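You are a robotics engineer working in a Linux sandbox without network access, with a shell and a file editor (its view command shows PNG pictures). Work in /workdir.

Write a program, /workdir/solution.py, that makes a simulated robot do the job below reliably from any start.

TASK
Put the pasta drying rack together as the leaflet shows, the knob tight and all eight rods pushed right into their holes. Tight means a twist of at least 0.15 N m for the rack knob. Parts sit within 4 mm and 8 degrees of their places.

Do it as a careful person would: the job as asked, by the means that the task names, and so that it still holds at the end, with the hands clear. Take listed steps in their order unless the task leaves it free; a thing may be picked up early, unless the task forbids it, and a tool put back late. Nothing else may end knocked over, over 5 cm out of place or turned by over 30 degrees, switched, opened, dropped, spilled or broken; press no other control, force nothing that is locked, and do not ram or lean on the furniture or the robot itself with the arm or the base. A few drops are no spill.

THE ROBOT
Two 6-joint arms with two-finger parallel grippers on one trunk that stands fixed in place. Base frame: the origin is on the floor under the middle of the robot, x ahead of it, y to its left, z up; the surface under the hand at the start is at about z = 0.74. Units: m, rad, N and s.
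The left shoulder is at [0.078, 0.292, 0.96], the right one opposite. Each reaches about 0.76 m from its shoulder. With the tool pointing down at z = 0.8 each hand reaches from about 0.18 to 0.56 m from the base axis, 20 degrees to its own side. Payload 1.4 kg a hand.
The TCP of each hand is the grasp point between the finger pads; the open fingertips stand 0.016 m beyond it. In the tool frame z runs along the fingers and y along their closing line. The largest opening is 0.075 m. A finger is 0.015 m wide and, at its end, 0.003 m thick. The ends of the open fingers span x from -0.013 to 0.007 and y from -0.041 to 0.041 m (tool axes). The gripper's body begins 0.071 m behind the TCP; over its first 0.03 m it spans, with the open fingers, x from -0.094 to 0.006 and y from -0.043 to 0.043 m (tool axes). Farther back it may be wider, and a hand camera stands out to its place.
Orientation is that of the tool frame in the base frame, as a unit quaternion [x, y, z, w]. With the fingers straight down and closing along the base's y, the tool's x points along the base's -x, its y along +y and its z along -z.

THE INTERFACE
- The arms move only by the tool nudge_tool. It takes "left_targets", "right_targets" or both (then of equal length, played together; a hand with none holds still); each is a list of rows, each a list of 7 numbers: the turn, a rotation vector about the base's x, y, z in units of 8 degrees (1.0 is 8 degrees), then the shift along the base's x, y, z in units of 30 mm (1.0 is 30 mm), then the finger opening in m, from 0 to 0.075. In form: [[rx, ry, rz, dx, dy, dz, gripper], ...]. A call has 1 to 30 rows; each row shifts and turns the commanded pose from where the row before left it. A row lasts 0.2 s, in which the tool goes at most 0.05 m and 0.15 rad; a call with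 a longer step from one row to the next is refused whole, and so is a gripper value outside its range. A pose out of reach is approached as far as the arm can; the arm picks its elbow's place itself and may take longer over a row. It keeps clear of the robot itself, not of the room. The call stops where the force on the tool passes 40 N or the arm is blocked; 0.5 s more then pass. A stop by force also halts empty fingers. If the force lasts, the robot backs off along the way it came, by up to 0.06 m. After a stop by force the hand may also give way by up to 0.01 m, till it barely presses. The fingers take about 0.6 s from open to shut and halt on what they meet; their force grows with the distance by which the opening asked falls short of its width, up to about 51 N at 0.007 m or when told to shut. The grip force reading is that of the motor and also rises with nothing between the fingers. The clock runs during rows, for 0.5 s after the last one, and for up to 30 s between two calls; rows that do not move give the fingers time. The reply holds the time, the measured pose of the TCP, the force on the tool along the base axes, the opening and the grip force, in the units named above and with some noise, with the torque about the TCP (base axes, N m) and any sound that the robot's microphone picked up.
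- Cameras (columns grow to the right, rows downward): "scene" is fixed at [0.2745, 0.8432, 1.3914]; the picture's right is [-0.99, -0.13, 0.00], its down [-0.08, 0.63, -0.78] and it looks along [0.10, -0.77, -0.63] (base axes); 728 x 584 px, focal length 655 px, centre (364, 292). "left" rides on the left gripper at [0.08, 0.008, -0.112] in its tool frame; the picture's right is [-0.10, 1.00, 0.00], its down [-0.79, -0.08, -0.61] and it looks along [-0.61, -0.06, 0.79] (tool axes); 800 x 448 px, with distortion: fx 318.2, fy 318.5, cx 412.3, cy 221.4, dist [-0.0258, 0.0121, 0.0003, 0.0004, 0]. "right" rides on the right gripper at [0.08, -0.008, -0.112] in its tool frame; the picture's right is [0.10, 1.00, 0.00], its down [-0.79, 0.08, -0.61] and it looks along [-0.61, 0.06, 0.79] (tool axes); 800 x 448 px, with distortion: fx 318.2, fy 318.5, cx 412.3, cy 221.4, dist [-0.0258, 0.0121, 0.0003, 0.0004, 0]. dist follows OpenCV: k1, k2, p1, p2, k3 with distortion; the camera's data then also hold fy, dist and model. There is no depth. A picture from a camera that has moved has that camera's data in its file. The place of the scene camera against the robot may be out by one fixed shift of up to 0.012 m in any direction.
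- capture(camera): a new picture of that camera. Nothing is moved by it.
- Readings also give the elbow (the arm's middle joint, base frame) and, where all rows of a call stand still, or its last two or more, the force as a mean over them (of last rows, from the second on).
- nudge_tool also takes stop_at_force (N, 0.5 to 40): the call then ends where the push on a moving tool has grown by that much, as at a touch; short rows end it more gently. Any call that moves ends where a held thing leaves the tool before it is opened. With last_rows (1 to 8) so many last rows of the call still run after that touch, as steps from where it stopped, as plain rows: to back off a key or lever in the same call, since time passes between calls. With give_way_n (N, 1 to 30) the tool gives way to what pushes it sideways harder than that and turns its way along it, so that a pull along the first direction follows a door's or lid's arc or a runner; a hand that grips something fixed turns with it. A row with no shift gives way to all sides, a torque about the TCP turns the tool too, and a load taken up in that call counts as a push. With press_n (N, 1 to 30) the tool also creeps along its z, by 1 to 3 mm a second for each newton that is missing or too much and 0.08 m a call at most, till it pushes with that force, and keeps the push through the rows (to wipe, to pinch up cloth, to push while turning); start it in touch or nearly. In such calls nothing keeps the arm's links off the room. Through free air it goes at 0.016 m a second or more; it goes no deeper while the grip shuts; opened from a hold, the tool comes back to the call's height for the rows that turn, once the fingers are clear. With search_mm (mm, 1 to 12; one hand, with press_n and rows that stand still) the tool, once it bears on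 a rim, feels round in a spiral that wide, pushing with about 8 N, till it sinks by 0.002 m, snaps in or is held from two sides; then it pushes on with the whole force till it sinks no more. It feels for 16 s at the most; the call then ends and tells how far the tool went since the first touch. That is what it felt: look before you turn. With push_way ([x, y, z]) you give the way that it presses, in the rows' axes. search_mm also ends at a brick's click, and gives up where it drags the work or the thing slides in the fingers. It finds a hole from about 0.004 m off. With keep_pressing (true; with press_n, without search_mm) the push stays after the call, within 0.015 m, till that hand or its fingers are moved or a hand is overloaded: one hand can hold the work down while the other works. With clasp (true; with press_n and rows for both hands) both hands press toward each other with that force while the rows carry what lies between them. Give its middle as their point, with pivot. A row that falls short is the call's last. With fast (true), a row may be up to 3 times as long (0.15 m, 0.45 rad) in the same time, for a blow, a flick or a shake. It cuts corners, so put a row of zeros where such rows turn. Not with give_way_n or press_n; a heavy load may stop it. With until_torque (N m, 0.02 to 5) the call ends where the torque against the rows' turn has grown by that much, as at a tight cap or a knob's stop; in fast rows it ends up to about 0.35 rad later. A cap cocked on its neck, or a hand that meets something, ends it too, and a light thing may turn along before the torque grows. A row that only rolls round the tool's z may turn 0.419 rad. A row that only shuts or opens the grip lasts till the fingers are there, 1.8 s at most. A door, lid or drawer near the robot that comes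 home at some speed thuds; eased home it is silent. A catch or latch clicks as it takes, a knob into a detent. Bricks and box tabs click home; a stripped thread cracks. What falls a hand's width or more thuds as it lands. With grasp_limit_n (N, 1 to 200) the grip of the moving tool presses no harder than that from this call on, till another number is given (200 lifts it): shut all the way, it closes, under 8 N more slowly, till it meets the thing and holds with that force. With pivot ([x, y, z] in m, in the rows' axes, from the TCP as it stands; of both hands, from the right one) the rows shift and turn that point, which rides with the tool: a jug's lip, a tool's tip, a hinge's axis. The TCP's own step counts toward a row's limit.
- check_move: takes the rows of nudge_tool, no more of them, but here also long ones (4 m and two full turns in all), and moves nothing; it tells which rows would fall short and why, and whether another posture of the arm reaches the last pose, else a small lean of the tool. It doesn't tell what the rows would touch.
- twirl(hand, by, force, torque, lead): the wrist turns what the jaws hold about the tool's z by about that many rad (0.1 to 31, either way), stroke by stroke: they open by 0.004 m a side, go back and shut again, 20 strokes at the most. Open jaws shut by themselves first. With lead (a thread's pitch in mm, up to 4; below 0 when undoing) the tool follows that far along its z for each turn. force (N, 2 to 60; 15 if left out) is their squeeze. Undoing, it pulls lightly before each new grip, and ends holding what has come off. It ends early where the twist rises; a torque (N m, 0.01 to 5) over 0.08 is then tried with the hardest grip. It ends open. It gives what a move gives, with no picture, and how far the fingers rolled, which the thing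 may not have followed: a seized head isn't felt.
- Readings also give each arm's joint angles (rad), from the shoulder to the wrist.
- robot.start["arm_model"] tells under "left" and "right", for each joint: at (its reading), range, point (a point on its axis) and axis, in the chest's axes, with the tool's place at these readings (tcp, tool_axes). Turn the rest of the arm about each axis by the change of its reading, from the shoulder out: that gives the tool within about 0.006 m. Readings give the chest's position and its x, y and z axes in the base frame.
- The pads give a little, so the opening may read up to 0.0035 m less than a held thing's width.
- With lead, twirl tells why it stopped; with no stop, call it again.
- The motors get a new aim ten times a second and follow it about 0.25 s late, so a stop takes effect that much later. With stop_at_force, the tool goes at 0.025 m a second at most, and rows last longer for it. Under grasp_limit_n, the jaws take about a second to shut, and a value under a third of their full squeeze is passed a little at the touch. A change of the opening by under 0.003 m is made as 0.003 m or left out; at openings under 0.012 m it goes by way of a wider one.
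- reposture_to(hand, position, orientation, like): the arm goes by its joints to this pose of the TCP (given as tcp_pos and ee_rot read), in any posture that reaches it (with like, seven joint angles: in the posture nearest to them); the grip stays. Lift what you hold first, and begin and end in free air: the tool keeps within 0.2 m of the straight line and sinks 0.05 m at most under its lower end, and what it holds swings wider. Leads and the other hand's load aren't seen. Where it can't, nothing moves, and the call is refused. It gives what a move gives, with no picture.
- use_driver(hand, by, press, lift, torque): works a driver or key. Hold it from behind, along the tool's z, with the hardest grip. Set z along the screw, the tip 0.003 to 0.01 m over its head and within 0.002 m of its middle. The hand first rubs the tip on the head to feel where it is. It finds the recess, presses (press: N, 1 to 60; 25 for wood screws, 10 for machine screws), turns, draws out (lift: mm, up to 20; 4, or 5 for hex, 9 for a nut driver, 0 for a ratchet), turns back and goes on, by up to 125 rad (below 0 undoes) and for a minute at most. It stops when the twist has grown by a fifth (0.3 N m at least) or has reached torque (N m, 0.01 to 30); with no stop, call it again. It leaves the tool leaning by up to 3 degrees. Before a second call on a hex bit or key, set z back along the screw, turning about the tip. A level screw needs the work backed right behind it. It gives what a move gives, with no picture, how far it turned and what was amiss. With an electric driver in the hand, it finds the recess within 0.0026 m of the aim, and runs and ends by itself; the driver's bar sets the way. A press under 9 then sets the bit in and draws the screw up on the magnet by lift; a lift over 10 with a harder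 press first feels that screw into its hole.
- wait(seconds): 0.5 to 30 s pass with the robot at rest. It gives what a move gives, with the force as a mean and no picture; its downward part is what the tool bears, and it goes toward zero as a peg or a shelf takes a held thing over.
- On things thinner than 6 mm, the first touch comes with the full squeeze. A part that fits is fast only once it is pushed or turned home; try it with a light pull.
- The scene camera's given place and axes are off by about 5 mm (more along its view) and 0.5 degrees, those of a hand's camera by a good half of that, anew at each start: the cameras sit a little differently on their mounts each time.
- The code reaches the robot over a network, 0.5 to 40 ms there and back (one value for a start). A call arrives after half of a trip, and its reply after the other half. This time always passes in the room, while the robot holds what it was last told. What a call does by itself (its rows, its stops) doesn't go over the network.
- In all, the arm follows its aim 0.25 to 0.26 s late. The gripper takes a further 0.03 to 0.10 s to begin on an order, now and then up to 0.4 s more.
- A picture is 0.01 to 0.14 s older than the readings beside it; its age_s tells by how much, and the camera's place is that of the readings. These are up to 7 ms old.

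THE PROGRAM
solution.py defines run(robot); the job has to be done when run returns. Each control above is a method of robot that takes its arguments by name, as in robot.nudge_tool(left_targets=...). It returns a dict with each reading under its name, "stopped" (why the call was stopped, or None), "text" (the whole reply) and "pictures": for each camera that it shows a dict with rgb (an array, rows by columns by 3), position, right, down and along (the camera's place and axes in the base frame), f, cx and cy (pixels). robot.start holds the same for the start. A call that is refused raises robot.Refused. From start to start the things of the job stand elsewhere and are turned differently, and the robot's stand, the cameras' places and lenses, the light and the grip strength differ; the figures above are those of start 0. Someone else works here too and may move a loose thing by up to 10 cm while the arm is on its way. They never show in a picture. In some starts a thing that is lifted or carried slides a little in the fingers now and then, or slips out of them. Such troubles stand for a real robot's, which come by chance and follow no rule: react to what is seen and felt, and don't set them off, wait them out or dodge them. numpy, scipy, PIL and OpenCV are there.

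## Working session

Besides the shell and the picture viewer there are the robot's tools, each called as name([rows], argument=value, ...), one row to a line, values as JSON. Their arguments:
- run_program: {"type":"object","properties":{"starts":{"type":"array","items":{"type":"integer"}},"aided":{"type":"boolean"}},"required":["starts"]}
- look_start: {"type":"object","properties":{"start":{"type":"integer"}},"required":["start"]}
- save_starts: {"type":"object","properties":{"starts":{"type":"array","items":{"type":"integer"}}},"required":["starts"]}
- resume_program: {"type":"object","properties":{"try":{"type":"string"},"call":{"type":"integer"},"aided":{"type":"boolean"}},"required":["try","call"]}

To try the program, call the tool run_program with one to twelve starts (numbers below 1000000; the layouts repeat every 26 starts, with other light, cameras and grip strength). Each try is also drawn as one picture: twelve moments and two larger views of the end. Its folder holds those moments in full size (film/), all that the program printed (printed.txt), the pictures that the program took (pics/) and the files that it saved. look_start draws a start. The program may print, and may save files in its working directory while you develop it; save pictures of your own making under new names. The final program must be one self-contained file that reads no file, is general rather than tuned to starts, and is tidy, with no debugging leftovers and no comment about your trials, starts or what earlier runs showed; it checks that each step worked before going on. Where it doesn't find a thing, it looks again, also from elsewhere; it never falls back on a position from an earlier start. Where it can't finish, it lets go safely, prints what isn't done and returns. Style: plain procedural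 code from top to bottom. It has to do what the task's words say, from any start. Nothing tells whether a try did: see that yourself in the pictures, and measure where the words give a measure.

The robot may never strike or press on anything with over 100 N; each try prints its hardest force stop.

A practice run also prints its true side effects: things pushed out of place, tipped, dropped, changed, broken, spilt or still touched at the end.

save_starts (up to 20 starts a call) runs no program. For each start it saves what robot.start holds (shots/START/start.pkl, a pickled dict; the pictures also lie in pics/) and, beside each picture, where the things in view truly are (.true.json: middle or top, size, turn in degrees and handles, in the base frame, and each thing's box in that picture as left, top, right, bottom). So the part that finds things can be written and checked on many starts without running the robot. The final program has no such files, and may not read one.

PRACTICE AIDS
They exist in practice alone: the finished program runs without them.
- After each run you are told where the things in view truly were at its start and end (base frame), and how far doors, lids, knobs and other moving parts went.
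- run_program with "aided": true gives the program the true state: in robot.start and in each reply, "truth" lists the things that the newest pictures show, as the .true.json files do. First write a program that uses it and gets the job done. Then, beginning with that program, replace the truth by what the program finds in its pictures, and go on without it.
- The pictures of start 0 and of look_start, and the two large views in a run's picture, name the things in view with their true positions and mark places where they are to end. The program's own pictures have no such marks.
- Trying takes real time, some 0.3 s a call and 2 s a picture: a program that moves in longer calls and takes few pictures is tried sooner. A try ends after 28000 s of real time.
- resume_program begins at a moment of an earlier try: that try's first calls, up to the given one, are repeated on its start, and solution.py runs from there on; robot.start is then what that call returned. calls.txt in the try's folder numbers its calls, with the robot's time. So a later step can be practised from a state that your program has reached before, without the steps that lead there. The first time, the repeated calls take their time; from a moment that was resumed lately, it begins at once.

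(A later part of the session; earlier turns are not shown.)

run_program(starts=[26,27,28,29,48,49,50,51,59,71,57,35])

```text
start 26: the program ran to its end; ended at 1353 s after 853 calls; force stops 0; side effects: none; picture: runs/047_start26/film.png
truly, at the start (base frame, m): lower foot bar middle [0.451, 0.032, 0.754], turned -89.0 degrees; upper foot bar middle [0.254, -0.001, 0.754], turned 103.0 degrees; rack post middle [0.493, 0.236, 0.753], turned -76.0 degrees; red hub middle [0.571, 0.059, 0.752], turned -180.0 degrees; white spacer middle [0.557, -0.266, 0.757], turned 160.0 degrees; green hub middle [0.369, 0.117, 0.752], turned 152.0 degrees; drying rod middle [0.384, 0.4, 0.759], turned -77.0 degrees; drying rod middle [0.425, 0.41, 0.759], turned -77.0 degrees; drying rod middle [0.466, 0.42, 0.759], turned -77.0 degrees; drying rod middle [0.507, 0.429, 0.759], turned -77.0 degrees; drying rod middle [0.336, -0.217, 0.759], turned -86.0 degrees; drying rod middle [0.378, -0.214, 0.759], turned -86.0 degrees; drying rod middle [0.421, -0.211, 0.759], turned -86.0 degrees; drying rod middle [0.463, -0.209, 0.759], turned -86.0 degrees; rack knob middle [0.573, -0.055, 0.756], turned -94.0 degrees; rod rest middle [0.4, -0.213, 0.75], turned -86.0 degrees
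truly, at the end (base frame, m): lower foot bar middle [0.382, 0.008, 0.754], turned -134.0 degrees; upper foot bar middle [0.382, 0.008, 0.754], turned 136.0 degrees; rack post middle [0.382, 0.008, 0.876], turned -45.0 degrees; red hub middle [0.382, 0.008, 0.93], turned -136.0 degrees; green hub middle [0.382, 0.008, 0.988], turned -179.0 degrees; drying rod middle [0.436, -0.053, 0.926], turned -49.0 degrees; drying rod middle [0.463, 0.01, 0.984], turned 1.0 degrees; drying rod middle [0.382, 0.089, 0.984], turned -90.0 degrees; drying rod middle [0.441, 0.063, 0.926], turned 43.0 degrees; drying rod middle [0.381, -0.073, 0.984], turned -91.0 degrees; rack knob middle [0.382, 0.008, 1.016], turned -43.0 degrees; rod rest middle [0.399, -0.213, 0.75], turned -86.0 degrees; rod rest middle [0.442, 0.414, 0.75], turned -77.0 degrees
[442] Setback: the rack knob is not where it was
[447] Setback: the rack knob is not where it was
[452] Setback: the rack knob is not where it was
[679] Setback: a rod is not in its hole
[722] Setback: not found: drying rod 1
[765] Setback: not found: drying rod 1
[808] Setback: not found: drying rod 1
[851] Setback: not found: drying rod 1

start 27: the program ran to its end; ended at 936 s after 641 calls; force stops 0; side effects: none; picture: runs/047_start27/film.png
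truly, at the start (base frame, m): lower foot bar middle [0.412, 0.089, 0.754], turned 94.0 degrees; upper foot bar middle [0.327, 0.03, 0.754], turned -90.0 degrees; rack post middle [0.388, 0.266, 0.753], turned -91.0 degrees; red hub middle [0.292, -0.14, 0.752], turned 172.0 degrees; white spacer middle [0.505, -0.027, 0.757], turned 60.0 degrees; green hub middle [0.548, -0.142, 0.752], turned -143.0 degrees; drying rod middle [0.299, 0.436, 0.759], turned -124.0 degrees; drying rod middle [0.334, 0.412, 0.759], turned -124.0 degrees; drying rod middle [0.369, 0.388, 0.759], turned -124.0 degrees; drying rod middle [0.404, 0.364, 0.759], turned -124.0 degrees; drying rod middle [0.29, -0.281, 0.759], turned -94.0 degrees; drying rod middle [0.332, -0.284, 0.759], turned -94.0 degrees; drying rod middle [0.375, -0.286, 0.759], turned -94.0 degrees; drying rod middle [0.417, -0.289, 0.759], turned -94.0 degrees; rack knob middle [0.641, -0.115, 0.756], turned 172.0 degrees; rod rest middle [0.353, -0.285, 0.75], turned -94.0 degrees
truly, at the end (base frame, m): lower foot bar middle [0.413, 0.033, 0.754], turned 48.0 degrees; upper foot bar middle [0.413, 0.033, 0.754], turned -42.0 degrees; rack post middle [0.413, 0.033, 0.876], turned -133.0 degrees; red hub middle [0.413, 0.032, 0.93], turned -133.0 degrees; white spacer middle [0.413, 0.032, 0.959], turned 47.0 degrees; green hub middle [0.414, 0.033, 0.988], turned -178.0 degrees; drying rod middle [0.356, 0.091, 0.926], turned 134.0 degrees; drying rod middle [0.356, -0.025, 0.926], turned -136.0 degrees; drying rod middle [0.415, -0.048, 0.984], turned -90.0 degrees; drying rod middle [0.495, 0.031, 0.984], turned -2.0 degrees; drying rod middle [0.472, -0.024, 0.926], turned -45.0 degrees; drying rod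 middle [0.414, 0.113, 0.984], turned 90.0 degrees; drying rod middle [0.332, 0.029, 0.984], turned -177.0 degrees; rack knob middle [0.413, 0.033, 1.016], turned 144.0 degrees; rod rest middle [0.351, 0.401, 0.75], turned -125.0 degrees; rod rest middle [0.351, -0.285, 0.75], turned -94.0 degrees
[32] Setback: the lower foot bar is not where it was
[640] The rack is together, its knob tight and its eight rods home.

start 28: the program ran to its end; ended at 569 s after 377 calls; force stops 0; side effects: none; picture: runs/047_start28/film.png
truly, at the start (base frame, m): lower foot bar middle [0.445, 0.007, 0.754], turned 61.0 degrees; upper foot bar middle [0.32, -0.129, 0.754], turned -96.0 degrees; rack post middle [0.488, 0.188, 0.753], turned -96.0 degrees; red hub middle [0.597, -0.168, 0.752], turned -103.0 degrees; white spacer middle [0.4, -0.234, 0.757], turned 22.0 degrees; green hub middle [0.586, -0.06, 0.752], turned -176.0 degrees; drying rod middle [0.346, 0.4, 0.759], turned -112.0 degrees; drying rod middle [0.385, 0.384, 0.759], turned -112.0 degrees; drying rod middle [0.424, 0.368, 0.759], turned -112.0 degrees; drying rod middle [0.463, 0.352, 0.759], turned -112.0 degrees; drying rod middle [0.357, -0.386, 0.759], turned -77.0 degrees; drying rod middle [0.398, -0.376, 0.759], turned -77.0 degrees; drying rod middle [0.44, -0.367, 0.759], turned -77.0 degrees; drying rod middle [0.481, -0.357, 0.759], turned -77.0 degrees; rack knob middle [0.645, -0.238, 0.756], turned 5.0 degrees; rod rest middle [0.405, 0.376, 0.75], turned -112.0 degrees
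truly, at the end (base frame, m): lower foot bar middle [0.406, 0.003, 0.754], turned -46.0 degrees; upper foot bar middle [0.406, 0.003, 0.754], turned -135.0 degrees; rack post middle [0.406, 0.003, 0.876], turned -136.0 degrees; red hub middle [0.406, 0.002, 0.93], turned -46.0 degrees; white spacer middle [0.406, 0.002, 0.959], turned 43.0 degrees; green hub middle [0.406, 0.002, 0.988], turned 179.0 degrees; drying rod middle [0.346, 0.4, 0.759], turned -112.0 degrees; drying rod middle [0.385, 0.384, 0.759], turned -112.0 degrees; drying rod middle [0.424, 0.368, 0.759], turned -112.0 degrees; drying rod middle [0.463, 0.352, 0.759], turned -112.0 degrees; drying rod middle [0.357, -0.386, 0.759], turned -77.0 degrees; drying rod middle [0.398, -0.376, 0.759], turned -77.0 degrees; drying rod middle [0.44, -0.367, 0.759], turned -77.0 degrees; drying rod middle [0.481, -0.357, 0.759], turned -77.0 degrees; rack knob middle [0.406, 0.003, 1.016], turned -12.0 degrees; rod rest middle [0.419, -0.371, 0.75], turned -77.0 degrees
[67] Setback: the rack post is not where it was
[355] Setback: the rack knob is not where it was
[360] Setback: the rack knob is not where it was
[365] Setback: the rack knob is not where it was
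[370] Setback: the rack knob is not where it was
[375] Setback: the rack knob is not where it was

start 29: the program ran to its end; ended at 855 s after 563 calls; force stops 0; side effects: none; picture: runs/047_start29/film.png
truly, at the start (base frame, m): lower foot bar middle [0.5, 0.038, 0.754], turned -6.0 degrees; upper foot bar middle [0.325, -0.072, 0.754], turned 82.0 degrees; rack post middle [0.536, 0.122, 0.753], turned -95.0 degrees; red hub middle [0.468, -0.213, 0.752], turned -93.0 degrees; white spacer middle [0.695, -0.236, 0.757], turned 167.0 degrees; green hub middle [0.613, -0.061, 0.752], turned -156.0 degrees; drying rod middle [0.39, 0.345, 0.759], turned -100.0 degrees; drying rod middle [0.431, 0.337, 0.759], turned -100.0 degrees; drying rod middle [0.473, 0.33, 0.759], turned -100.0 degrees; drying rod middle [0.515, 0.323, 0.759], turned -100.0 degrees; drying rod middle [0.434, -0.408, 0.759], turned -122.0 degrees; drying rod middle [0.47, -0.43, 0.759], turned -122.0 degrees; drying rod middle [0.506, -0.453, 0.759], turned -122.0 degrees; drying rod middle [0.542, -0.475, 0.759], turned -122.0 degrees; rack knob middle [0.538, -0.243, 0.756], turned -18.0 degrees; rod rest middle [0.488, -0.441, 0.75], turned -122.0 degrees
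truly, at the end (base frame, m): lower foot bar middle [0.466, 0.006, 0.754], turned 137.0 degrees; upper foot bar middle [0.466, 0.006, 0.754], turned -133.0 degrees; rack post middle [0.466, 0.006, 0.876], turned -44.0 degrees; red hub middle [0.466, 0.006, 0.93], turned 45.0 degrees; white spacer middle [0.465, 0.006, 0.959], turned -44.0 degrees; green hub middle [0.465, 0.006, 0.988], turned -89.0 degrees; drying rod middle [0.407, -0.05, 0.926], turned -137.0 degrees; drying rod middle [0.521, -0.054, 0.926], turned -48.0 degrees; drying rod middle [0.547, 0.003, 0.984], turned -3.0 degrees; drying rod middle [0.465, 0.087, 0.985], turned 90.0 degrees; drying rod middle [0.521, 0.065, 0.926], turned 47.0 degrees; drying rod middle [0.407, 0.062, 0.926], turned 137.0 degrees; drying rod middle [0.384, 0.006, 0.984], turned 180.0 degrees; drying rod middle [0.465, -0.075, 0.985], turned -90.0 degrees; rack knob middle [0.466, 0.006, 1.016], turned 56.0 degrees; rod rest middle [0.45, 0.334, 0.75], turned -100.0 degrees
[562] The rack is together, its knob tight and its eight rods home.

start 48: the program ran to its end; ended at 856 s after 576 calls; force stops 0; side effects: none; picture: runs/047_start48/film.png
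truly, at the start (base frame, m): lower foot bar middle [0.382, -0.125, 0.754], turned -91.0 degrees; upper foot bar middle [0.297, -0.181, 0.754], turned -92.0 degrees; rack post middle [0.419, 0.08, 0.753], turned -81.0 degrees; red hub middle [0.473, -0.2, 0.752], turned -154.0 degrees; white spacer middle [0.576, -0.396, 0.757], turned 179.0 degrees; green hub middle [0.385, -0.323, 0.752], turned 129.0 degrees; drying rod middle [0.367, 0.28, 0.759], turned -86.0 degrees; drying rod middle [0.409, 0.282, 0.759], turned -86.0 degrees; drying rod middle [0.452, 0.285, 0.759], turned -86.0 degrees; drying rod middle [0.494, 0.287, 0.759], turned -86.0 degrees; drying rod middle [0.304, -0.507, 0.759], turned -64.0 degrees; drying rod middle [0.342, -0.489, 0.759], turned -64.0 degrees; drying rod middle [0.381, -0.47, 0.759], turned -64.0 degrees; drying rod middle [0.418, -0.452, 0.759], turned -64.0 degrees; rack knob middle [0.568, -0.326, 0.756], turned -90.0 degrees; rod rest middle [0.361, -0.479, 0.75], turned -64.0 degrees
truly, at the end (base frame, m): lower foot bar middle [0.4, 0.003, 0.754], turned 46.0 degrees; upper foot bar middle [0.4, 0.003, 0.754], turned -43.0 degrees; rack post middle [0.4, 0.003, 0.876], turned -45.0 degrees; red hub middle [0.4, 0.003, 0.93], turned -44.0 degrees; white spacer middle [0.4, 0.003, 0.959], turned -44.0 degrees; green hub middle [0.4, 0.003, 0.988], turned -90.0 degrees; drying rod middle [0.342, -0.054, 0.926], turned 45.0 degrees; drying rod middle [0.456, -0.056, 0.926], turned 133.0 degrees; drying rod middle [0.481, 0.0, 0.984], turned 177.0 degrees; drying rod middle [0.4, 0.084, 0.985], turned -90.0 degrees; drying rod middle [0.455, 0.062, 0.926], turned -133.0 degrees; drying rod middle [0.341, 0.059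, 0.926], turned -44.0 degrees; drying rod middle [0.319, 0.002, 0.984], turned 0.0 degrees; drying rod middle [0.4, -0.078, 0.984], turned 90.0 degrees; rack knob middle [0.4, 0.003, 1.016], turned -4.0 degrees; rod rest middle [0.363, -0.479, 0.75], turned -64.0 degrees
[192] Setback: the green hub is not where it was
[575] The rack is together, its knob tight and its eight rods home.

start 49: the program ran to its end; ended at 944 s after 636 calls; force stops 0; side effects: none; picture: runs/047_start49/film.png
truly, at the start (base frame, m): lower foot bar middle [0.476, -0.009, 0.754], turned 37.0 degrees; upper foot bar middle [0.306, -0.054, 0.754], turned -95.0 degrees; rack post middle [0.48, 0.116, 0.753], turned -92.0 degrees; red hub middle [0.512, -0.173, 0.752], turned -165.0 degrees; white spacer middle [0.618, -0.109, 0.757], turned 164.0 degrees; green hub middle [0.397, -0.149, 0.752], turned -100.0 degrees; drying rod middle [0.318, 0.307, 0.759], turned -88.0 degrees; drying rod middle [0.36, 0.308, 0.759], turned -88.0 degrees; drying rod middle [0.403, 0.309, 0.759], turned -88.0 degrees; drying rod middle [0.445, 0.311, 0.759], turned -88.0 degrees; drying rod middle [0.357, -0.437, 0.759], turned -69.0 degrees; drying rod middle [0.396, -0.422, 0.759], turned -69.0 degrees; drying rod middle [0.436, -0.407, 0.759], turned -69.0 degrees; drying rod middle [0.475, -0.392, 0.759], turned -69.0 degrees; rack knob middle [0.615, -0.216, 0.756], turned 69.0 degrees; rod rest middle [0.382, 0.309, 0.75], turned -88.0 degrees
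truly, at the end (base frame, m): lower foot bar middle [0.387, 0.005, 0.754], turned 1.0 degrees; upper foot bar middle [0.387, 0.005, 0.754], turned 92.0 degrees; rack post middle [0.387, 0.005, 0.876], turned 180.0 degrees; red hub middle [0.387, 0.005, 0.93], turned 179.0 degrees; white spacer middle [0.387, 0.005, 0.959], turned 179.0 degrees; green hub middle [0.387, 0.005, 0.988], turned -135.0 degrees; drying rod middle [0.443, -0.054, 0.984], turned -47.0 degrees; drying rod middle [0.328, -0.05, 0.984], turned -137.0 degrees; drying rod middle [0.389, 0.086, 0.926], turned 89.0 degrees; drying rod middle [0.306, 0.007, 0.926], turned -1.0 degrees; drying rod middle [0.386, -0.076, 0.926], turned 89.0 degrees; drying rod middle [0.468, 0.006, 0.926], turned -179.0 degrees; drying rod middle [0.445, 0.062, 0.984], turned -135.0 degrees; drying rod middle [0.329, 0.061, 0.984], turned -43.0 degrees; rack knob middle [0.387, 0.005, 1.016], turned 21.0 degrees; rod rest middle [0.414, -0.415, 0.75], turned -69.0 degrees
[235] Setback: the rack knob is not where it was
[635] The rack is together, its knob tight and its eight rods home.

start 50: the program ran to its end; ended at 683 s after 474 calls; force stops 0; side effects: pasta rod00 is still touched; pasta rod11 is still touched; picture: runs/047_start50/film.png
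truly, at the start (base frame, m): lower foot bar middle [0.528, -0.076, 0.754], turned -94.0 degrees; upper foot bar middle [0.374, -0.028, 0.754], turned 77.0 degrees; rack post middle [0.541, 0.159, 0.753], turned -94.0 degrees; red hub middle [0.694, -0.395, 0.752], turned -115.0 degrees; white spacer middle [0.487, 0.076, 0.757], turned -6.0 degrees; green hub middle [0.647, -0.06, 0.752], turned 20.0 degrees; drying rod middle [0.471, 0.331, 0.759], turned -107.0 degrees; drying rod middle [0.511, 0.319, 0.759], turned -107.0 degrees; drying rod middle [0.552, 0.307, 0.759], turned -107.0 degrees; drying rod middle [0.593, 0.295, 0.759], turned -107.0 degrees; drying rod middle [0.397, -0.317, 0.759], turned -89.0 degrees; drying rod middle [0.439, -0.317, 0.759], turned -89.0 degrees; drying rod middle [0.482, -0.316, 0.759], turned -89.0 degrees; drying rod middle [0.524, -0.316, 0.759], turned -89.0 degrees; rack knob middle [0.673, -0.21, 0.756], turned -159.0 degrees; rod rest middle [0.461, -0.316, 0.75], turned -89.0 degrees
truly, at the end (base frame, m): lower foot bar middle [0.413, 0.006, 0.754], turned -177.0 degrees; upper foot bar middle [0.413, 0.006, 0.754], turned 92.0 degrees; rack post middle [0.413, 0.006, 0.876], turned -177.0 degrees; red hub middle [0.413, 0.006, 0.93], turned -88.0 degrees; white spacer middle [0.413, 0.006, 0.959], turned -88.0 degrees; drying rod middle [0.409, 0.123, 0.928], turned 92.0 degrees; drying rod middle [0.512, 0.319, 0.759], turned -107.0 degrees; drying rod middle [0.553, 0.307, 0.759], turned -107.0 degrees; drying rod middle [0.593, 0.295, 0.759], turned -107.0 degrees; drying rod middle [0.397, -0.317, 0.759], turned -90.0 degrees; drying rod middle [0.416, -0.112, 0.929], turned 92.0 degrees; drying rod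 middle [0.482, -0.316, 0.759], turned -90.0 degrees; drying rod middle [0.524, -0.316, 0.759], turned -90.0 degrees; rod rest middle [0.46, -0.316, 0.75], turned -90.0 degrees; rod rest middle [0.532, 0.313, 0.75], turned -107.0 degrees
[375] Setback: the rack knob is not where it was
[418] Setback: the rack is not where it was
[446] Setback: the rack is not where it was
[458] Setback: the rack is not where it was
[470] Setback: the rack is not where it was

start 51: the program ran to its end; ended at 837 s after 592 calls; force stops 0; side effects: none; picture: runs/047_start51/film.png
truly, at the start (base frame, m): lower foot bar middle [0.424, 0.06, 0.754], turned 105.0 degrees; upper foot bar middle [0.316, 0.084, 0.754], turned -84.0 degrees; rack post middle [0.436, 0.281, 0.753], turned -100.0 degrees; red hub middle [0.312, -0.103, 0.752], turned -165.0 degrees; white spacer middle [0.521, -0.074, 0.757], turned 42.0 degrees; green hub middle [0.583, 0.09, 0.752], turned -125.0 degrees; drying rod middle [0.351, 0.465, 0.759], turned -80.0 degrees; drying rod middle [0.392, 0.471, 0.759], turned -80.0 degrees; drying rod middle [0.434, 0.479, 0.759], turned -80.0 degrees; drying rod middle [0.476, 0.486, 0.759], turned -80.0 degrees; drying rod middle [0.354, -0.225, 0.759], turned -94.0 degrees; drying rod middle [0.396, -0.228, 0.759], turned -94.0 degrees; drying rod middle [0.439, -0.231, 0.759], turned -94.0 degrees; drying rod middle [0.481, -0.234, 0.759], turned -94.0 degrees; rack knob middle [0.554, -0.164, 0.756], turned -89.0 degrees; rod rest middle [0.417, -0.23, 0.75], turned -94.0 degrees
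truly, at the end (base frame, m): lower foot bar middle [0.426, 0.046, 0.754], turned -44.0 degrees; upper foot bar middle [0.426, 0.046, 0.754], turned 47.0 degrees; rack post middle [0.426, 0.046, 0.876], turned -44.0 degrees; red hub middle [0.426, 0.046, 0.93], turned -45.0 degrees; white spacer middle [0.426, 0.046, 0.959], turned 136.0 degrees; green hub middle [0.426, 0.046, 0.988], turned 1.0 degrees; drying rod middle [0.483, -0.012, 0.926], turned -46.0 degrees; drying rod middle [0.507, 0.046, 0.984], turned 0.0 degrees; drying rod middle [0.368, -0.011, 0.926], turned -136.0 degrees; drying rod middle [0.425, 0.127, 0.984], turned 91.0 degrees; drying rod middle [0.368, 0.102, 0.926], turned 137.0 degrees; drying rod middle [0.482, 0.105, 0.926], turned 47.0 degrees; drying rod middle [0.345, 0.047, 0.984], turned 179.0 degrees; drying rod middle [0.426, -0.035, 0.985], turned -90.0 degrees; rack knob middle [0.426, 0.046, 1.016], turned 25.0 degrees; rod rest middle [0.414, 0.475, 0.75], turned -80.0 degrees
[69] Setback: the rack post is not where it was
[336] Setback: the rack knob is not where it was
[341] Setback: the rack knob is not where it was
[346] Setback: the rack knob is not where it was
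[387] Setback: the rack is not where it was
[591] The rack is together, its knob tight and its eight rods home.

start 59: the program ran to its end; ended at 1287 s after 1045 calls; force stops 0; side effects: pasta rod02 is still touched; pasta rod12 is still touched; picture: runs/047_start59/film.png
truly, at the start (base frame, m): lower foot bar middle [0.572, 0.023, 0.754], turned 2.0 degrees; upper foot bar middle [0.478, 0.137, 0.754], turned 1.0 degrees; rack post middle [0.403, 0.233, 0.753], turned -104.0 degrees; red hub middle [0.616, -0.122, 0.752], turned -57.0 degrees; white spacer middle [0.387, -0.095, 0.757], turned 171.0 degrees; green hub middle [0.753, -0.257, 0.752], turned -123.0 degrees; drying rod middle [0.361, 0.394, 0.759], turned -103.0 degrees; drying rod middle [0.402, 0.385, 0.759], turned -103.0 degrees; drying rod middle [0.444, 0.376, 0.759], turned -103.0 degrees; drying rod middle [0.485, 0.366, 0.759], turned -103.0 degrees; drying rod middle [0.433, -0.31, 0.759], turned -87.0 degrees; drying rod middle [0.475, -0.308, 0.759], turned -87.0 degrees; drying rod middle [0.518, -0.306, 0.759], turned -87.0 degrees; drying rod middle [0.56, -0.305, 0.759], turned -87.0 degrees; rack knob middle [0.634, -0.224, 0.756], turned -101.0 degrees; rod rest middle [0.497, -0.307, 0.75], turned -87.0 degrees
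truly, at the end (base frame, m): lower foot bar middle [0.406, 0.024, 0.754], turned 47.0 degrees; upper foot bar middle [0.406, 0.024, 0.754], turned -43.0 degrees; rack post middle [0.406, 0.024, 0.876], turned -133.0 degrees; red hub middle [0.406, 0.024, 0.93], turned -43.0 degrees; white spacer middle [0.406, 0.024, 0.959], turned -133.0 degrees; green hub middle [0.406, 0.024, 0.988], turned -88.0 degrees; drying rod middle [0.347, 0.082, 0.926], turned 135.0 degrees; drying rod middle [0.352, -0.036, 0.926], turned -131.0 degrees; drying rod middle [0.403, -0.087, 0.988], turned -88.0 degrees; drying rod middle [0.487, 0.029, 0.984], turned 4.0 degrees; drying rod middle [0.466, -0.031, 0.926], turned 138.0 degrees; drying rod middle [0.46, 0.085, 0.926], turned -131.0 degrees; drying rod middle [0.405, 0.142, 0.988], turned -91.0 degrees; drying rod middle [0.325, 0.025, 0.984], turned -1.0 degrees; rack knob middle [0.406, 0.024, 1.016], turned -85.0 degrees; rod rest middle [0.495, -0.308, 0.75], turned -88.0 degrees
[461] Setback: a rod does not go into the red hub
[623] Setback: a rod does not go into the red hub
[671] Setback: the rack is not where it was
[771] Setback: a rod does not go into the red hub
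[802] Setback: the rack is not where it was
[1029] Setback: the rack is not where it was
[1034] Setback: no rod is left for the left hand
[1037] Setback: no rod is left for the left hand
[1040] Setback: no rod is left for the left hand
[1043] Setback: no rod is left for the left hand

start 71: the program ran to its end; ended at 940 s after 618 calls; force stops 0; side effects: none; picture: runs/047_start71/film.png
truly, at the start (base frame, m): lower foot bar middle [0.549, -0.093, 0.754], turned 81.0 degrees; upper foot bar middle [0.451, -0.161, 0.754], turned 88.0 degrees; rack post middle [0.581, 0.138, 0.753], turned -86.0 degrees; red hub middle [0.618, -0.286, 0.752], turned 136.0 degrees; white spacer middle [0.786, -0.263, 0.757], turned 11.0 degrees; green hub middle [0.738, -0.4, 0.752], turned 8.0 degrees; drying rod middle [0.418, 0.249, 0.759], turned -73.0 degrees; drying rod middle [0.458, 0.261, 0.759], turned -73.0 degrees; drying rod middle [0.499, 0.273, 0.759], turned -73.0 degrees; drying rod middle [0.54, 0.286, 0.759], turned -73.0 degrees; drying rod middle [0.439, -0.48, 0.759], turned -75.0 degrees; drying rod middle [0.48, -0.469, 0.759], turned -75.0 degrees; drying rod middle [0.521, -0.458, 0.759], turned -75.0 degrees; drying rod middle [0.561, -0.447, 0.759], turned -75.0 degrees; rack knob middle [0.656, -0.127, 0.756], turned 34.0 degrees; rod rest middle [0.479, 0.267, 0.75], turned -73.0 degrees
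truly, at the end (base frame, m): lower foot bar middle [0.427, 0.01, 0.754], turned 135.0 degrees; upper foot bar middle [0.427, 0.01, 0.754], turned 46.0 degrees; rack post middle [0.427, 0.01, 0.876], turned -46.0 degrees; red hub middle [0.427, 0.01, 0.93], turned -46.0 degrees; white spacer middle [0.427, 0.01, 0.959], turned -136.0 degrees; green hub middle [0.427, 0.01, 0.988], turned 90.0 degrees; drying rod middle [0.369, -0.046, 0.926], turned 44.0 degrees; drying rod middle [0.483, -0.049, 0.926], turned 133.0 degrees; drying rod middle [0.508, 0.008, 0.984], turned 179.0 degrees; drying rod middle [0.429, 0.091, 0.985], turned -92.0 degrees; drying rod middle [0.484, 0.068, 0.926], turned -134.0 degrees; drying rod middle [0.373, 0.071, 0.926], turned -49.0 degrees; drying rod middle [0.346, 0.008, 0.984], turned 2.0 degrees; drying rod middle [0.425, -0.071, 0.985], turned 88.0 degrees; rack knob middle [0.427, 0.01, 1.016], turned 97.0 degrees; rod rest middle [0.501, -0.463, 0.75], turned -76.0 degrees
[617] The rack is together, its knob tight and its eight rods home.

start 57: the program ran to its end; ended at 884 s after 595 calls; force stops 0; side effects: none; picture: runs/047_start57/film.png
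truly, at the start (base frame, m): lower foot bar middle [0.491, -0.12, 0.754], turned 92.0 degrees; upper foot bar middle [0.405, -0.113, 0.754], turned -94.0 degrees; rack post middle [0.513, 0.175, 0.753], turned -101.0 degrees; red hub middle [0.573, 0.038, 0.752], turned 134.0 degrees; white spacer middle [0.571, -0.115, 0.757], turned -55.0 degrees; green hub middle [0.752, -0.314, 0.752], turned -91.0 degrees; drying rod middle [0.503, 0.368, 0.759], turned -125.0 degrees; drying rod middle [0.538, 0.343, 0.759], turned -125.0 degrees; drying rod middle [0.573, 0.319, 0.759], turned -125.0 degrees; drying rod middle [0.607, 0.294, 0.759], turned -125.0 degrees; drying rod middle [0.366, -0.428, 0.759], turned -93.0 degrees; drying rod middle [0.407, -0.43, 0.759], turned -93.0 degrees; drying rod middle [0.45, -0.432, 0.759], turned -93.0 degrees; drying rod middle [0.492, -0.434, 0.759], turned -93.0 degrees; rack knob middle [0.554, -0.348, 0.756], turned 5.0 degrees; rod rest middle [0.429, -0.431, 0.75], turned -93.0 degrees
truly, at the end (base frame, m): lower foot bar middle [0.41, 0.0, 0.754], turned 137.0 degrees; upper foot bar middle [0.41, 0.001, 0.754], turned -133.0 degrees; rack post middle [0.41, 0.0, 0.876], turned -43.0 degrees; red hub middle [0.41, 0.0, 0.93], turned -134.0 degrees; white spacer middle [0.41, 0.0, 0.959], turned 46.0 degrees; green hub middle [0.409, 0.0, 0.988], turned 1.0 degrees; drying rod middle [0.353, -0.058, 0.926], turned -135.0 degrees; drying rod middle [0.466, -0.058, 0.926], turned -46.0 degrees; drying rod middle [0.49, 0.005, 0.984], turned 4.0 degrees; drying rod middle [0.407, 0.081, 0.985], turned 92.0 degrees; drying rod middle [0.464, 0.061, 0.926], turned -131.0 degrees; drying rod middle [0.35, 0.055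, 0.926], turned -43.0 degrees; drying rod middle [0.329, 0.0, 0.984], turned 0.0 degrees; drying rod middle [0.41, -0.081, 0.984], turned 91.0 degrees; rack knob middle [0.41, 0.0, 1.016], turned 103.0 degrees; rod rest middle [0.432, -0.431, 0.75], turned -93.0 degrees
[594] The rack is together, its knob tight and its eight rods home.

start 35: the program ran to its end; ended at 1004 s after 747 calls; force stops 0; side effects: none; picture: runs/047_start35/film.png
truly, at the start (base frame, m): lower foot bar middle [0.37, -0.069, 0.754], turned 95.0 degrees; upper foot bar middle [0.5, -0.058, 0.754], turned -81.0 degrees; rack post middle [0.462, 0.11, 0.753], turned -91.0 degrees; red hub middle [0.395, -0.318, 0.752], turned -85.0 degrees; white spacer middle [0.703, -0.057, 0.757], turned 160.0 degrees; green hub middle [0.626, -0.214, 0.752], turned -157.0 degrees; drying rod middle [0.468, 0.246, 0.759], turned -70.0 degrees; drying rod middle [0.507, 0.26, 0.759], turned -70.0 degrees; drying rod middle [0.548, 0.274, 0.759], turned -70.0 degrees; drying rod middle [0.587, 0.288, 0.759], turned -70.0 degrees; drying rod middle [0.409, -0.513, 0.759], turned -56.0 degrees; drying rod middle [0.444, -0.489, 0.759], turned -56.0 degrees; drying rod middle [0.48, -0.465, 0.759], turned -56.0 degrees; drying rod middle [0.514, -0.442, 0.759], turned -56.0 degrees; rack knob middle [0.644, -0.321, 0.756], turned 136.0 degrees; rod rest middle [0.462, -0.477, 0.75], turned -56.0 degrees
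truly, at the end (base frame, m): lower foot bar middle [0.412, -0.026, 0.754], turned 137.0 degrees; upper foot bar middle [0.412, -0.026, 0.754], turned -133.0 degrees; rack post middle [0.412, -0.026, 0.876], turned -44.0 degrees; red hub middle [0.412, -0.026, 0.93], turned 46.0 degrees; white spacer middle [0.412, -0.026, 0.959], turned -44.0 degrees; green hub middle [0.411, -0.026, 0.988], turned -89.0 degrees; drying rod middle [0.354, -0.083, 0.926], turned 45.0 degrees; drying rod middle [0.469, -0.084, 0.926], turned 135.0 degrees; drying rod middle [0.492, -0.027, 0.984], turned 179.0 degrees; drying rod middle [0.411, 0.055, 0.985], turned -90.0 degrees; drying rod middle [0.467, 0.034, 0.926], turned -132.0 degrees; drying rod middle [0.352, 0.029, 0.926], turned -42.0 degrees; drying rod middle [0.33, -0.028, 0.984], turned 2.0 degrees; drying rod middle [0.412, -0.107, 0.985], turned 90.0 degrees; rack knob middle [0.412, -0.026, 1.016], turned -139.0 degrees; rod rest middle [0.462, -0.477, 0.75], turned -56.0 degrees
[66] Setback: a move was stopped: stopped in row 4 (right hand): the held thing left the tool; the commanded pose is now the measured one
[70] Setback: the lower foot bar has slipped out of the fingers
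[441] Setback: the drying rod 4 is not where it was
[746] The rack is together, its knob tight and its eight rods home.
```

```bash
cd /workdir; awk -F'[][ ]' '$2>=335' runs/047_start28/log.txt | cut -c1-230 | head -70; ls runs/047_start28/ov | tail -20
```

```text
[335 525s|988]   move left miss [-1.3 -1.2  0.6] F[-2.8, 1.2, 0.3] M0.10 w30.1 | 
[337 529s|1000]   see left KN 0.80/1.5 GR 0.86/0.4 SP 0.81/0.4 RE 0.86/0.4 | 
[337 529s|1000]   check_knob 0.5
[338 530s|1003]   grip left 30.1
[339 535s|1016]   move left miss [-1.1 -1.5  2.2] F[0.9, -1.2, 0.4] M0.37 w30.1 | 
[341 540s|1028]   grip left 30.1
[342 543s|1036] STOPPED nudge_tool stopped in row 5 (left hand): the torque grew by the amount asked; the commanded pose is now the measured one
[342 543s|1036] TEXT nudge_tool stopped in row 5 (left hand): the torque grew by the amount asked; the commanded pose is now the measured one
[342 543s|1036]   move left miss [-1.1  3.   2. ] F[-1.1, 1.9, -2.0] M0.02 w30.1 | 
[344 546s|1043]   see left KN 0.76/0.2 GR 0.85/0.3 SP 0.79/0.4 RE 0.93/0.4 | 
[344 546s|1043]   check_knob 0.5
[345 547s|1046]   grip left 29.4
[346 548s|1050] STOPPED nudge_tool stopped in row 4 (left hand): the torque grew by the amount asked; the commanded pose is now the measured one
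[346 548s|1050] TEXT nudge_tool stopped in row 4 (left hand): the torque grew by the amount asked; the commanded pose is now the measured one
[346 548s|1050]   move left miss [ 1.2  2.5 -1.7] F[-0.8, 1.9, -1.2] M0.06 w29.4 | 
[348 550s|1054]   see left KN 0.74/0.9 GR 0.84/0.9 SP 0.80/0.9 RE 0.96/0.9 | 
[348 550s|1054]   check_knob 0.5
[349 551s|1057]   grip right 59.5
[351 553s|1060]   see right LO 0.96/0.7 UP 0.95/0.7 PO 0.83/1.4 r6 0.86/0.3 r7 0.87/0.3 r8 0.81/0.4 | 
[351 553s|1060] STEP
[352 553s|1062]   see scene LO 0.96/0.2 UP 0.92/0.2 PO 0.77/0.5 RE 0.95/0.6 GR 0.94/0.8 KN 0.86/0.9 r1 0.85/0.0 r2 0.88/0.0 r3 0.91/0.0 r4 0.88/0.1 r5 0.90/0.0 r6 0.89/0.0 r7 0.91/0.0 | 
[352 553s|1062] TURN_RACK 0.7734186663263285
[353 557s|1065] TAKE_HOLD left KN [-0. -0.  2.] [ 58.6 121.  -26. ]
[355 559s|1069]   see left KN 0.40/1.1 GR 0.83/1.2 SP 0.84/1.2 RE 0.91/1.2 | 
[355 559s|1069] PRINT Setback: the rack knob is not where it was
[355 559s|1069] AT confirm < reach_for < take_hold < turn_rack < work_on_rods < next_step < next_step < work
[355 559s|1069] GET_CLEAR
[356 559s|1071]   see left RE 0.91/0.2 SP 0.84/0.2 GR 0.83/0.3 KN 0.47/0.3 r1 0.93/1.4 r2 0.92/1.4 r3 0.94/1.4 | 
[357 559s|1073]   see right LO 0.97/0.7 UP 0.94/0.7 r1 0.83/0.8 r2 0.82/0.7 r3 0.83/0.7 r4 0.85/0.6 | 
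[357 559s|1073] STEP
[358 559s|1075]   see scene GR 0.95/0.1 KN 0.87/0.5 r1 0.79/0.0 r2 0.84/0.0 r3 0.91/0.0 r4 0.87/0.0 r5 0.90/0.0 r6 0.91/0.0 r7 0.87/0.0 r8 0.78/0.0 | 
[358 559s|1075] TURN_RACK 0.7633527282488508
[358 559s|1075] TAKE_HOLD left KN [-0.  0.  2.] [ 58.2 121.  -26. ]
[360 562s|1078]   see left KN 0.49/0.1 GR 0.84/0.2 SP 0.84/0.2 RE 0.92/0.2 | 
[360 562s|1078] PRINT Setback: the rack knob is not where it was
[360 562s|1078] AT confirm < reach_for < take_hold < turn_rack < work_on_rods < next_step < next_step < work
[360 562s|1078] GET_CLEAR
[361 562s|1080]   see left RE 0.91/0.1 SP 0.84/0.1 GR 0.83/0.1 KN 0.51/0.1 r1 0.92/0.4 r2 0.94/0.4 | 
[362 562s|1081]   see right LO 0.96/0.2 UP 0.92/0.2 r1 0.81/0.1 r2 0.83/0.1 r3 0.84/0.1 r4 0.84/0.0 | 
[362 562s|1081] STEP
[363 562s|1083]   see scene GR 0.95/0.1 KN 0.87/0.1 r1 0.80/0.0 r2 0.81/0.0 r3 0.89/0.0 r4 0.87/0.0 r5 0.90/0.0 r6 0.91/0.0 r7 0.85/0.0 r8 0.76/0.0 | 
[363 562s|1083] TURN_RACK 0.7631137359426792
[363 562s|1083] TAKE_HOLD left KN [-0.  0.  2.] [ 58.2 121.  -26. ]
[365 564s|1085]   see left KN 0.48/0.2 GR 0.85/0.3 SP 0.84/0.3 RE 0.88/0.3 | 
[365 564s|1085] PRINT Setback: the rack knob is not where it was
[365 564s|1085] AT confirm < reach_for < take_hold < turn_rack < work_on_rods < next_step < next_step < work
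[365 564s|1085] GET_CLEAR
[366 564s|1088]   see left RE 0.86/0.3 SP 0.84/0.3 GR 0.85/0.2 KN 0.41/0.3 r1 0.92/0.2 r2 0.94/0.2 | 
[367 564s|1091]   see right LO 0.95/0.4 UP 0.94/0.4 r1 0.81/0.1 r2 0.81/0.1 r3 0.82/0.1 r4 0.84/0.1 | 
[367 564s|1091] STEP
[368 564s|1092]   see scene GR 0.95/0.1 KN 0.87/0.3 r1 0.80/0.0 r2 0.84/0.0 r3 0.89/0.0 r4 0.87/0.0 r5 0.90/0.0 r6 0.91/0.0 r7 0.86/0.0 r8 0.79/0.0 | 
[368 564s|1092] TURN_RACK 0.7634942950438459
[368 564s|1092] TAKE_HOLD left KN [-0.  0.  2.] [ 58.2 121.  -26. ]
[370 566s|1095]   see left KN 0.50/0.1 GR 0.84/0.2 SP 0.84/0.2 RE 0.90/0.2 | 
[370 566s|1095] PRINT Setback: the rack knob is not where it was
[370 566s|1095] AT confirm < reach_for < take_hold < turn_rack < work_on_rods < next_step < next_step < work
[370 566s|1095] GET_CLEAR
[371 566s|1097]   see left RE 0.90/0.1 SP 0.84/0.1 GR 0.85/0.2 KN 0.41/0.1 r1 0.93/0.1 r2 0.93/0.1 | 
[372 566s|1098]   see right LO 0.96/0.4 UP 0.94/0.4 r1 0.83/0.1 r2 0.83/0.1 r3 0.84/0.1 r4 0.83/0.1 | 
[372 566s|1098] STEP
[373 566s|1100]   see scene GR 0.94/0.1 KN 0.87/0.1 r1 0.80/0.0 r2 0.83/0.0 r3 0.89/0.0 r4 0.88/0.0 r5 0.90/0.0 r6 0.91/0.0 r7 0.86/0.0 r8 0.80/0.0 | 
[373 566s|1100] TURN_RACK 0.7631451266283682
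[373 566s|1100] TAKE_HOLD left KN [-0.  0.  2.] [ 58.2 121.1 -26. ]
[375 568s|1103]   see left KN 0.42/0.4 GR 0.83/0.7 SP 0.84/0.7 RE 0.86/0.7 | 
[375 568s|1103] PRINT Setback: the rack knob is not where it was
[375 568s|1103] AT confirm < reach_for < take_hold < turn_rack < work_on_rods < next_step < next_step < work
[375 568s|1103] GET_CLEAR
[376 568s|1105]   see left RE 0.87/0.4 SP 0.84/0.4 GR 0.85/0.4 KN 0.37/0.3 r1 0.93/0.3 r2 0.92/0.3 | 
[377 568s|1107]   see right LO 0.96/0.2 UP 0.94/0.1 r1 0.82/0.0 r2 0.81/0.0 r3 0.84/0.0 r4 0.84/0.0 | 
[377 568s|1107] STEP
352_scene.jpg
355_left.jpg
356_left.jpg
357_right.jpg
358_scene.jpg
360_left.jpg
361_left.jpg
362_right.jpg
363_scene.jpg
365_left.jpg
366_left.jpg
367_right.jpg
368_scene.jpg
370_left.jpg
371_left.jpg
372_right.jpg
373_scene.jpg
375_left.jpg
376_left.jpg
377_right.jpg
```

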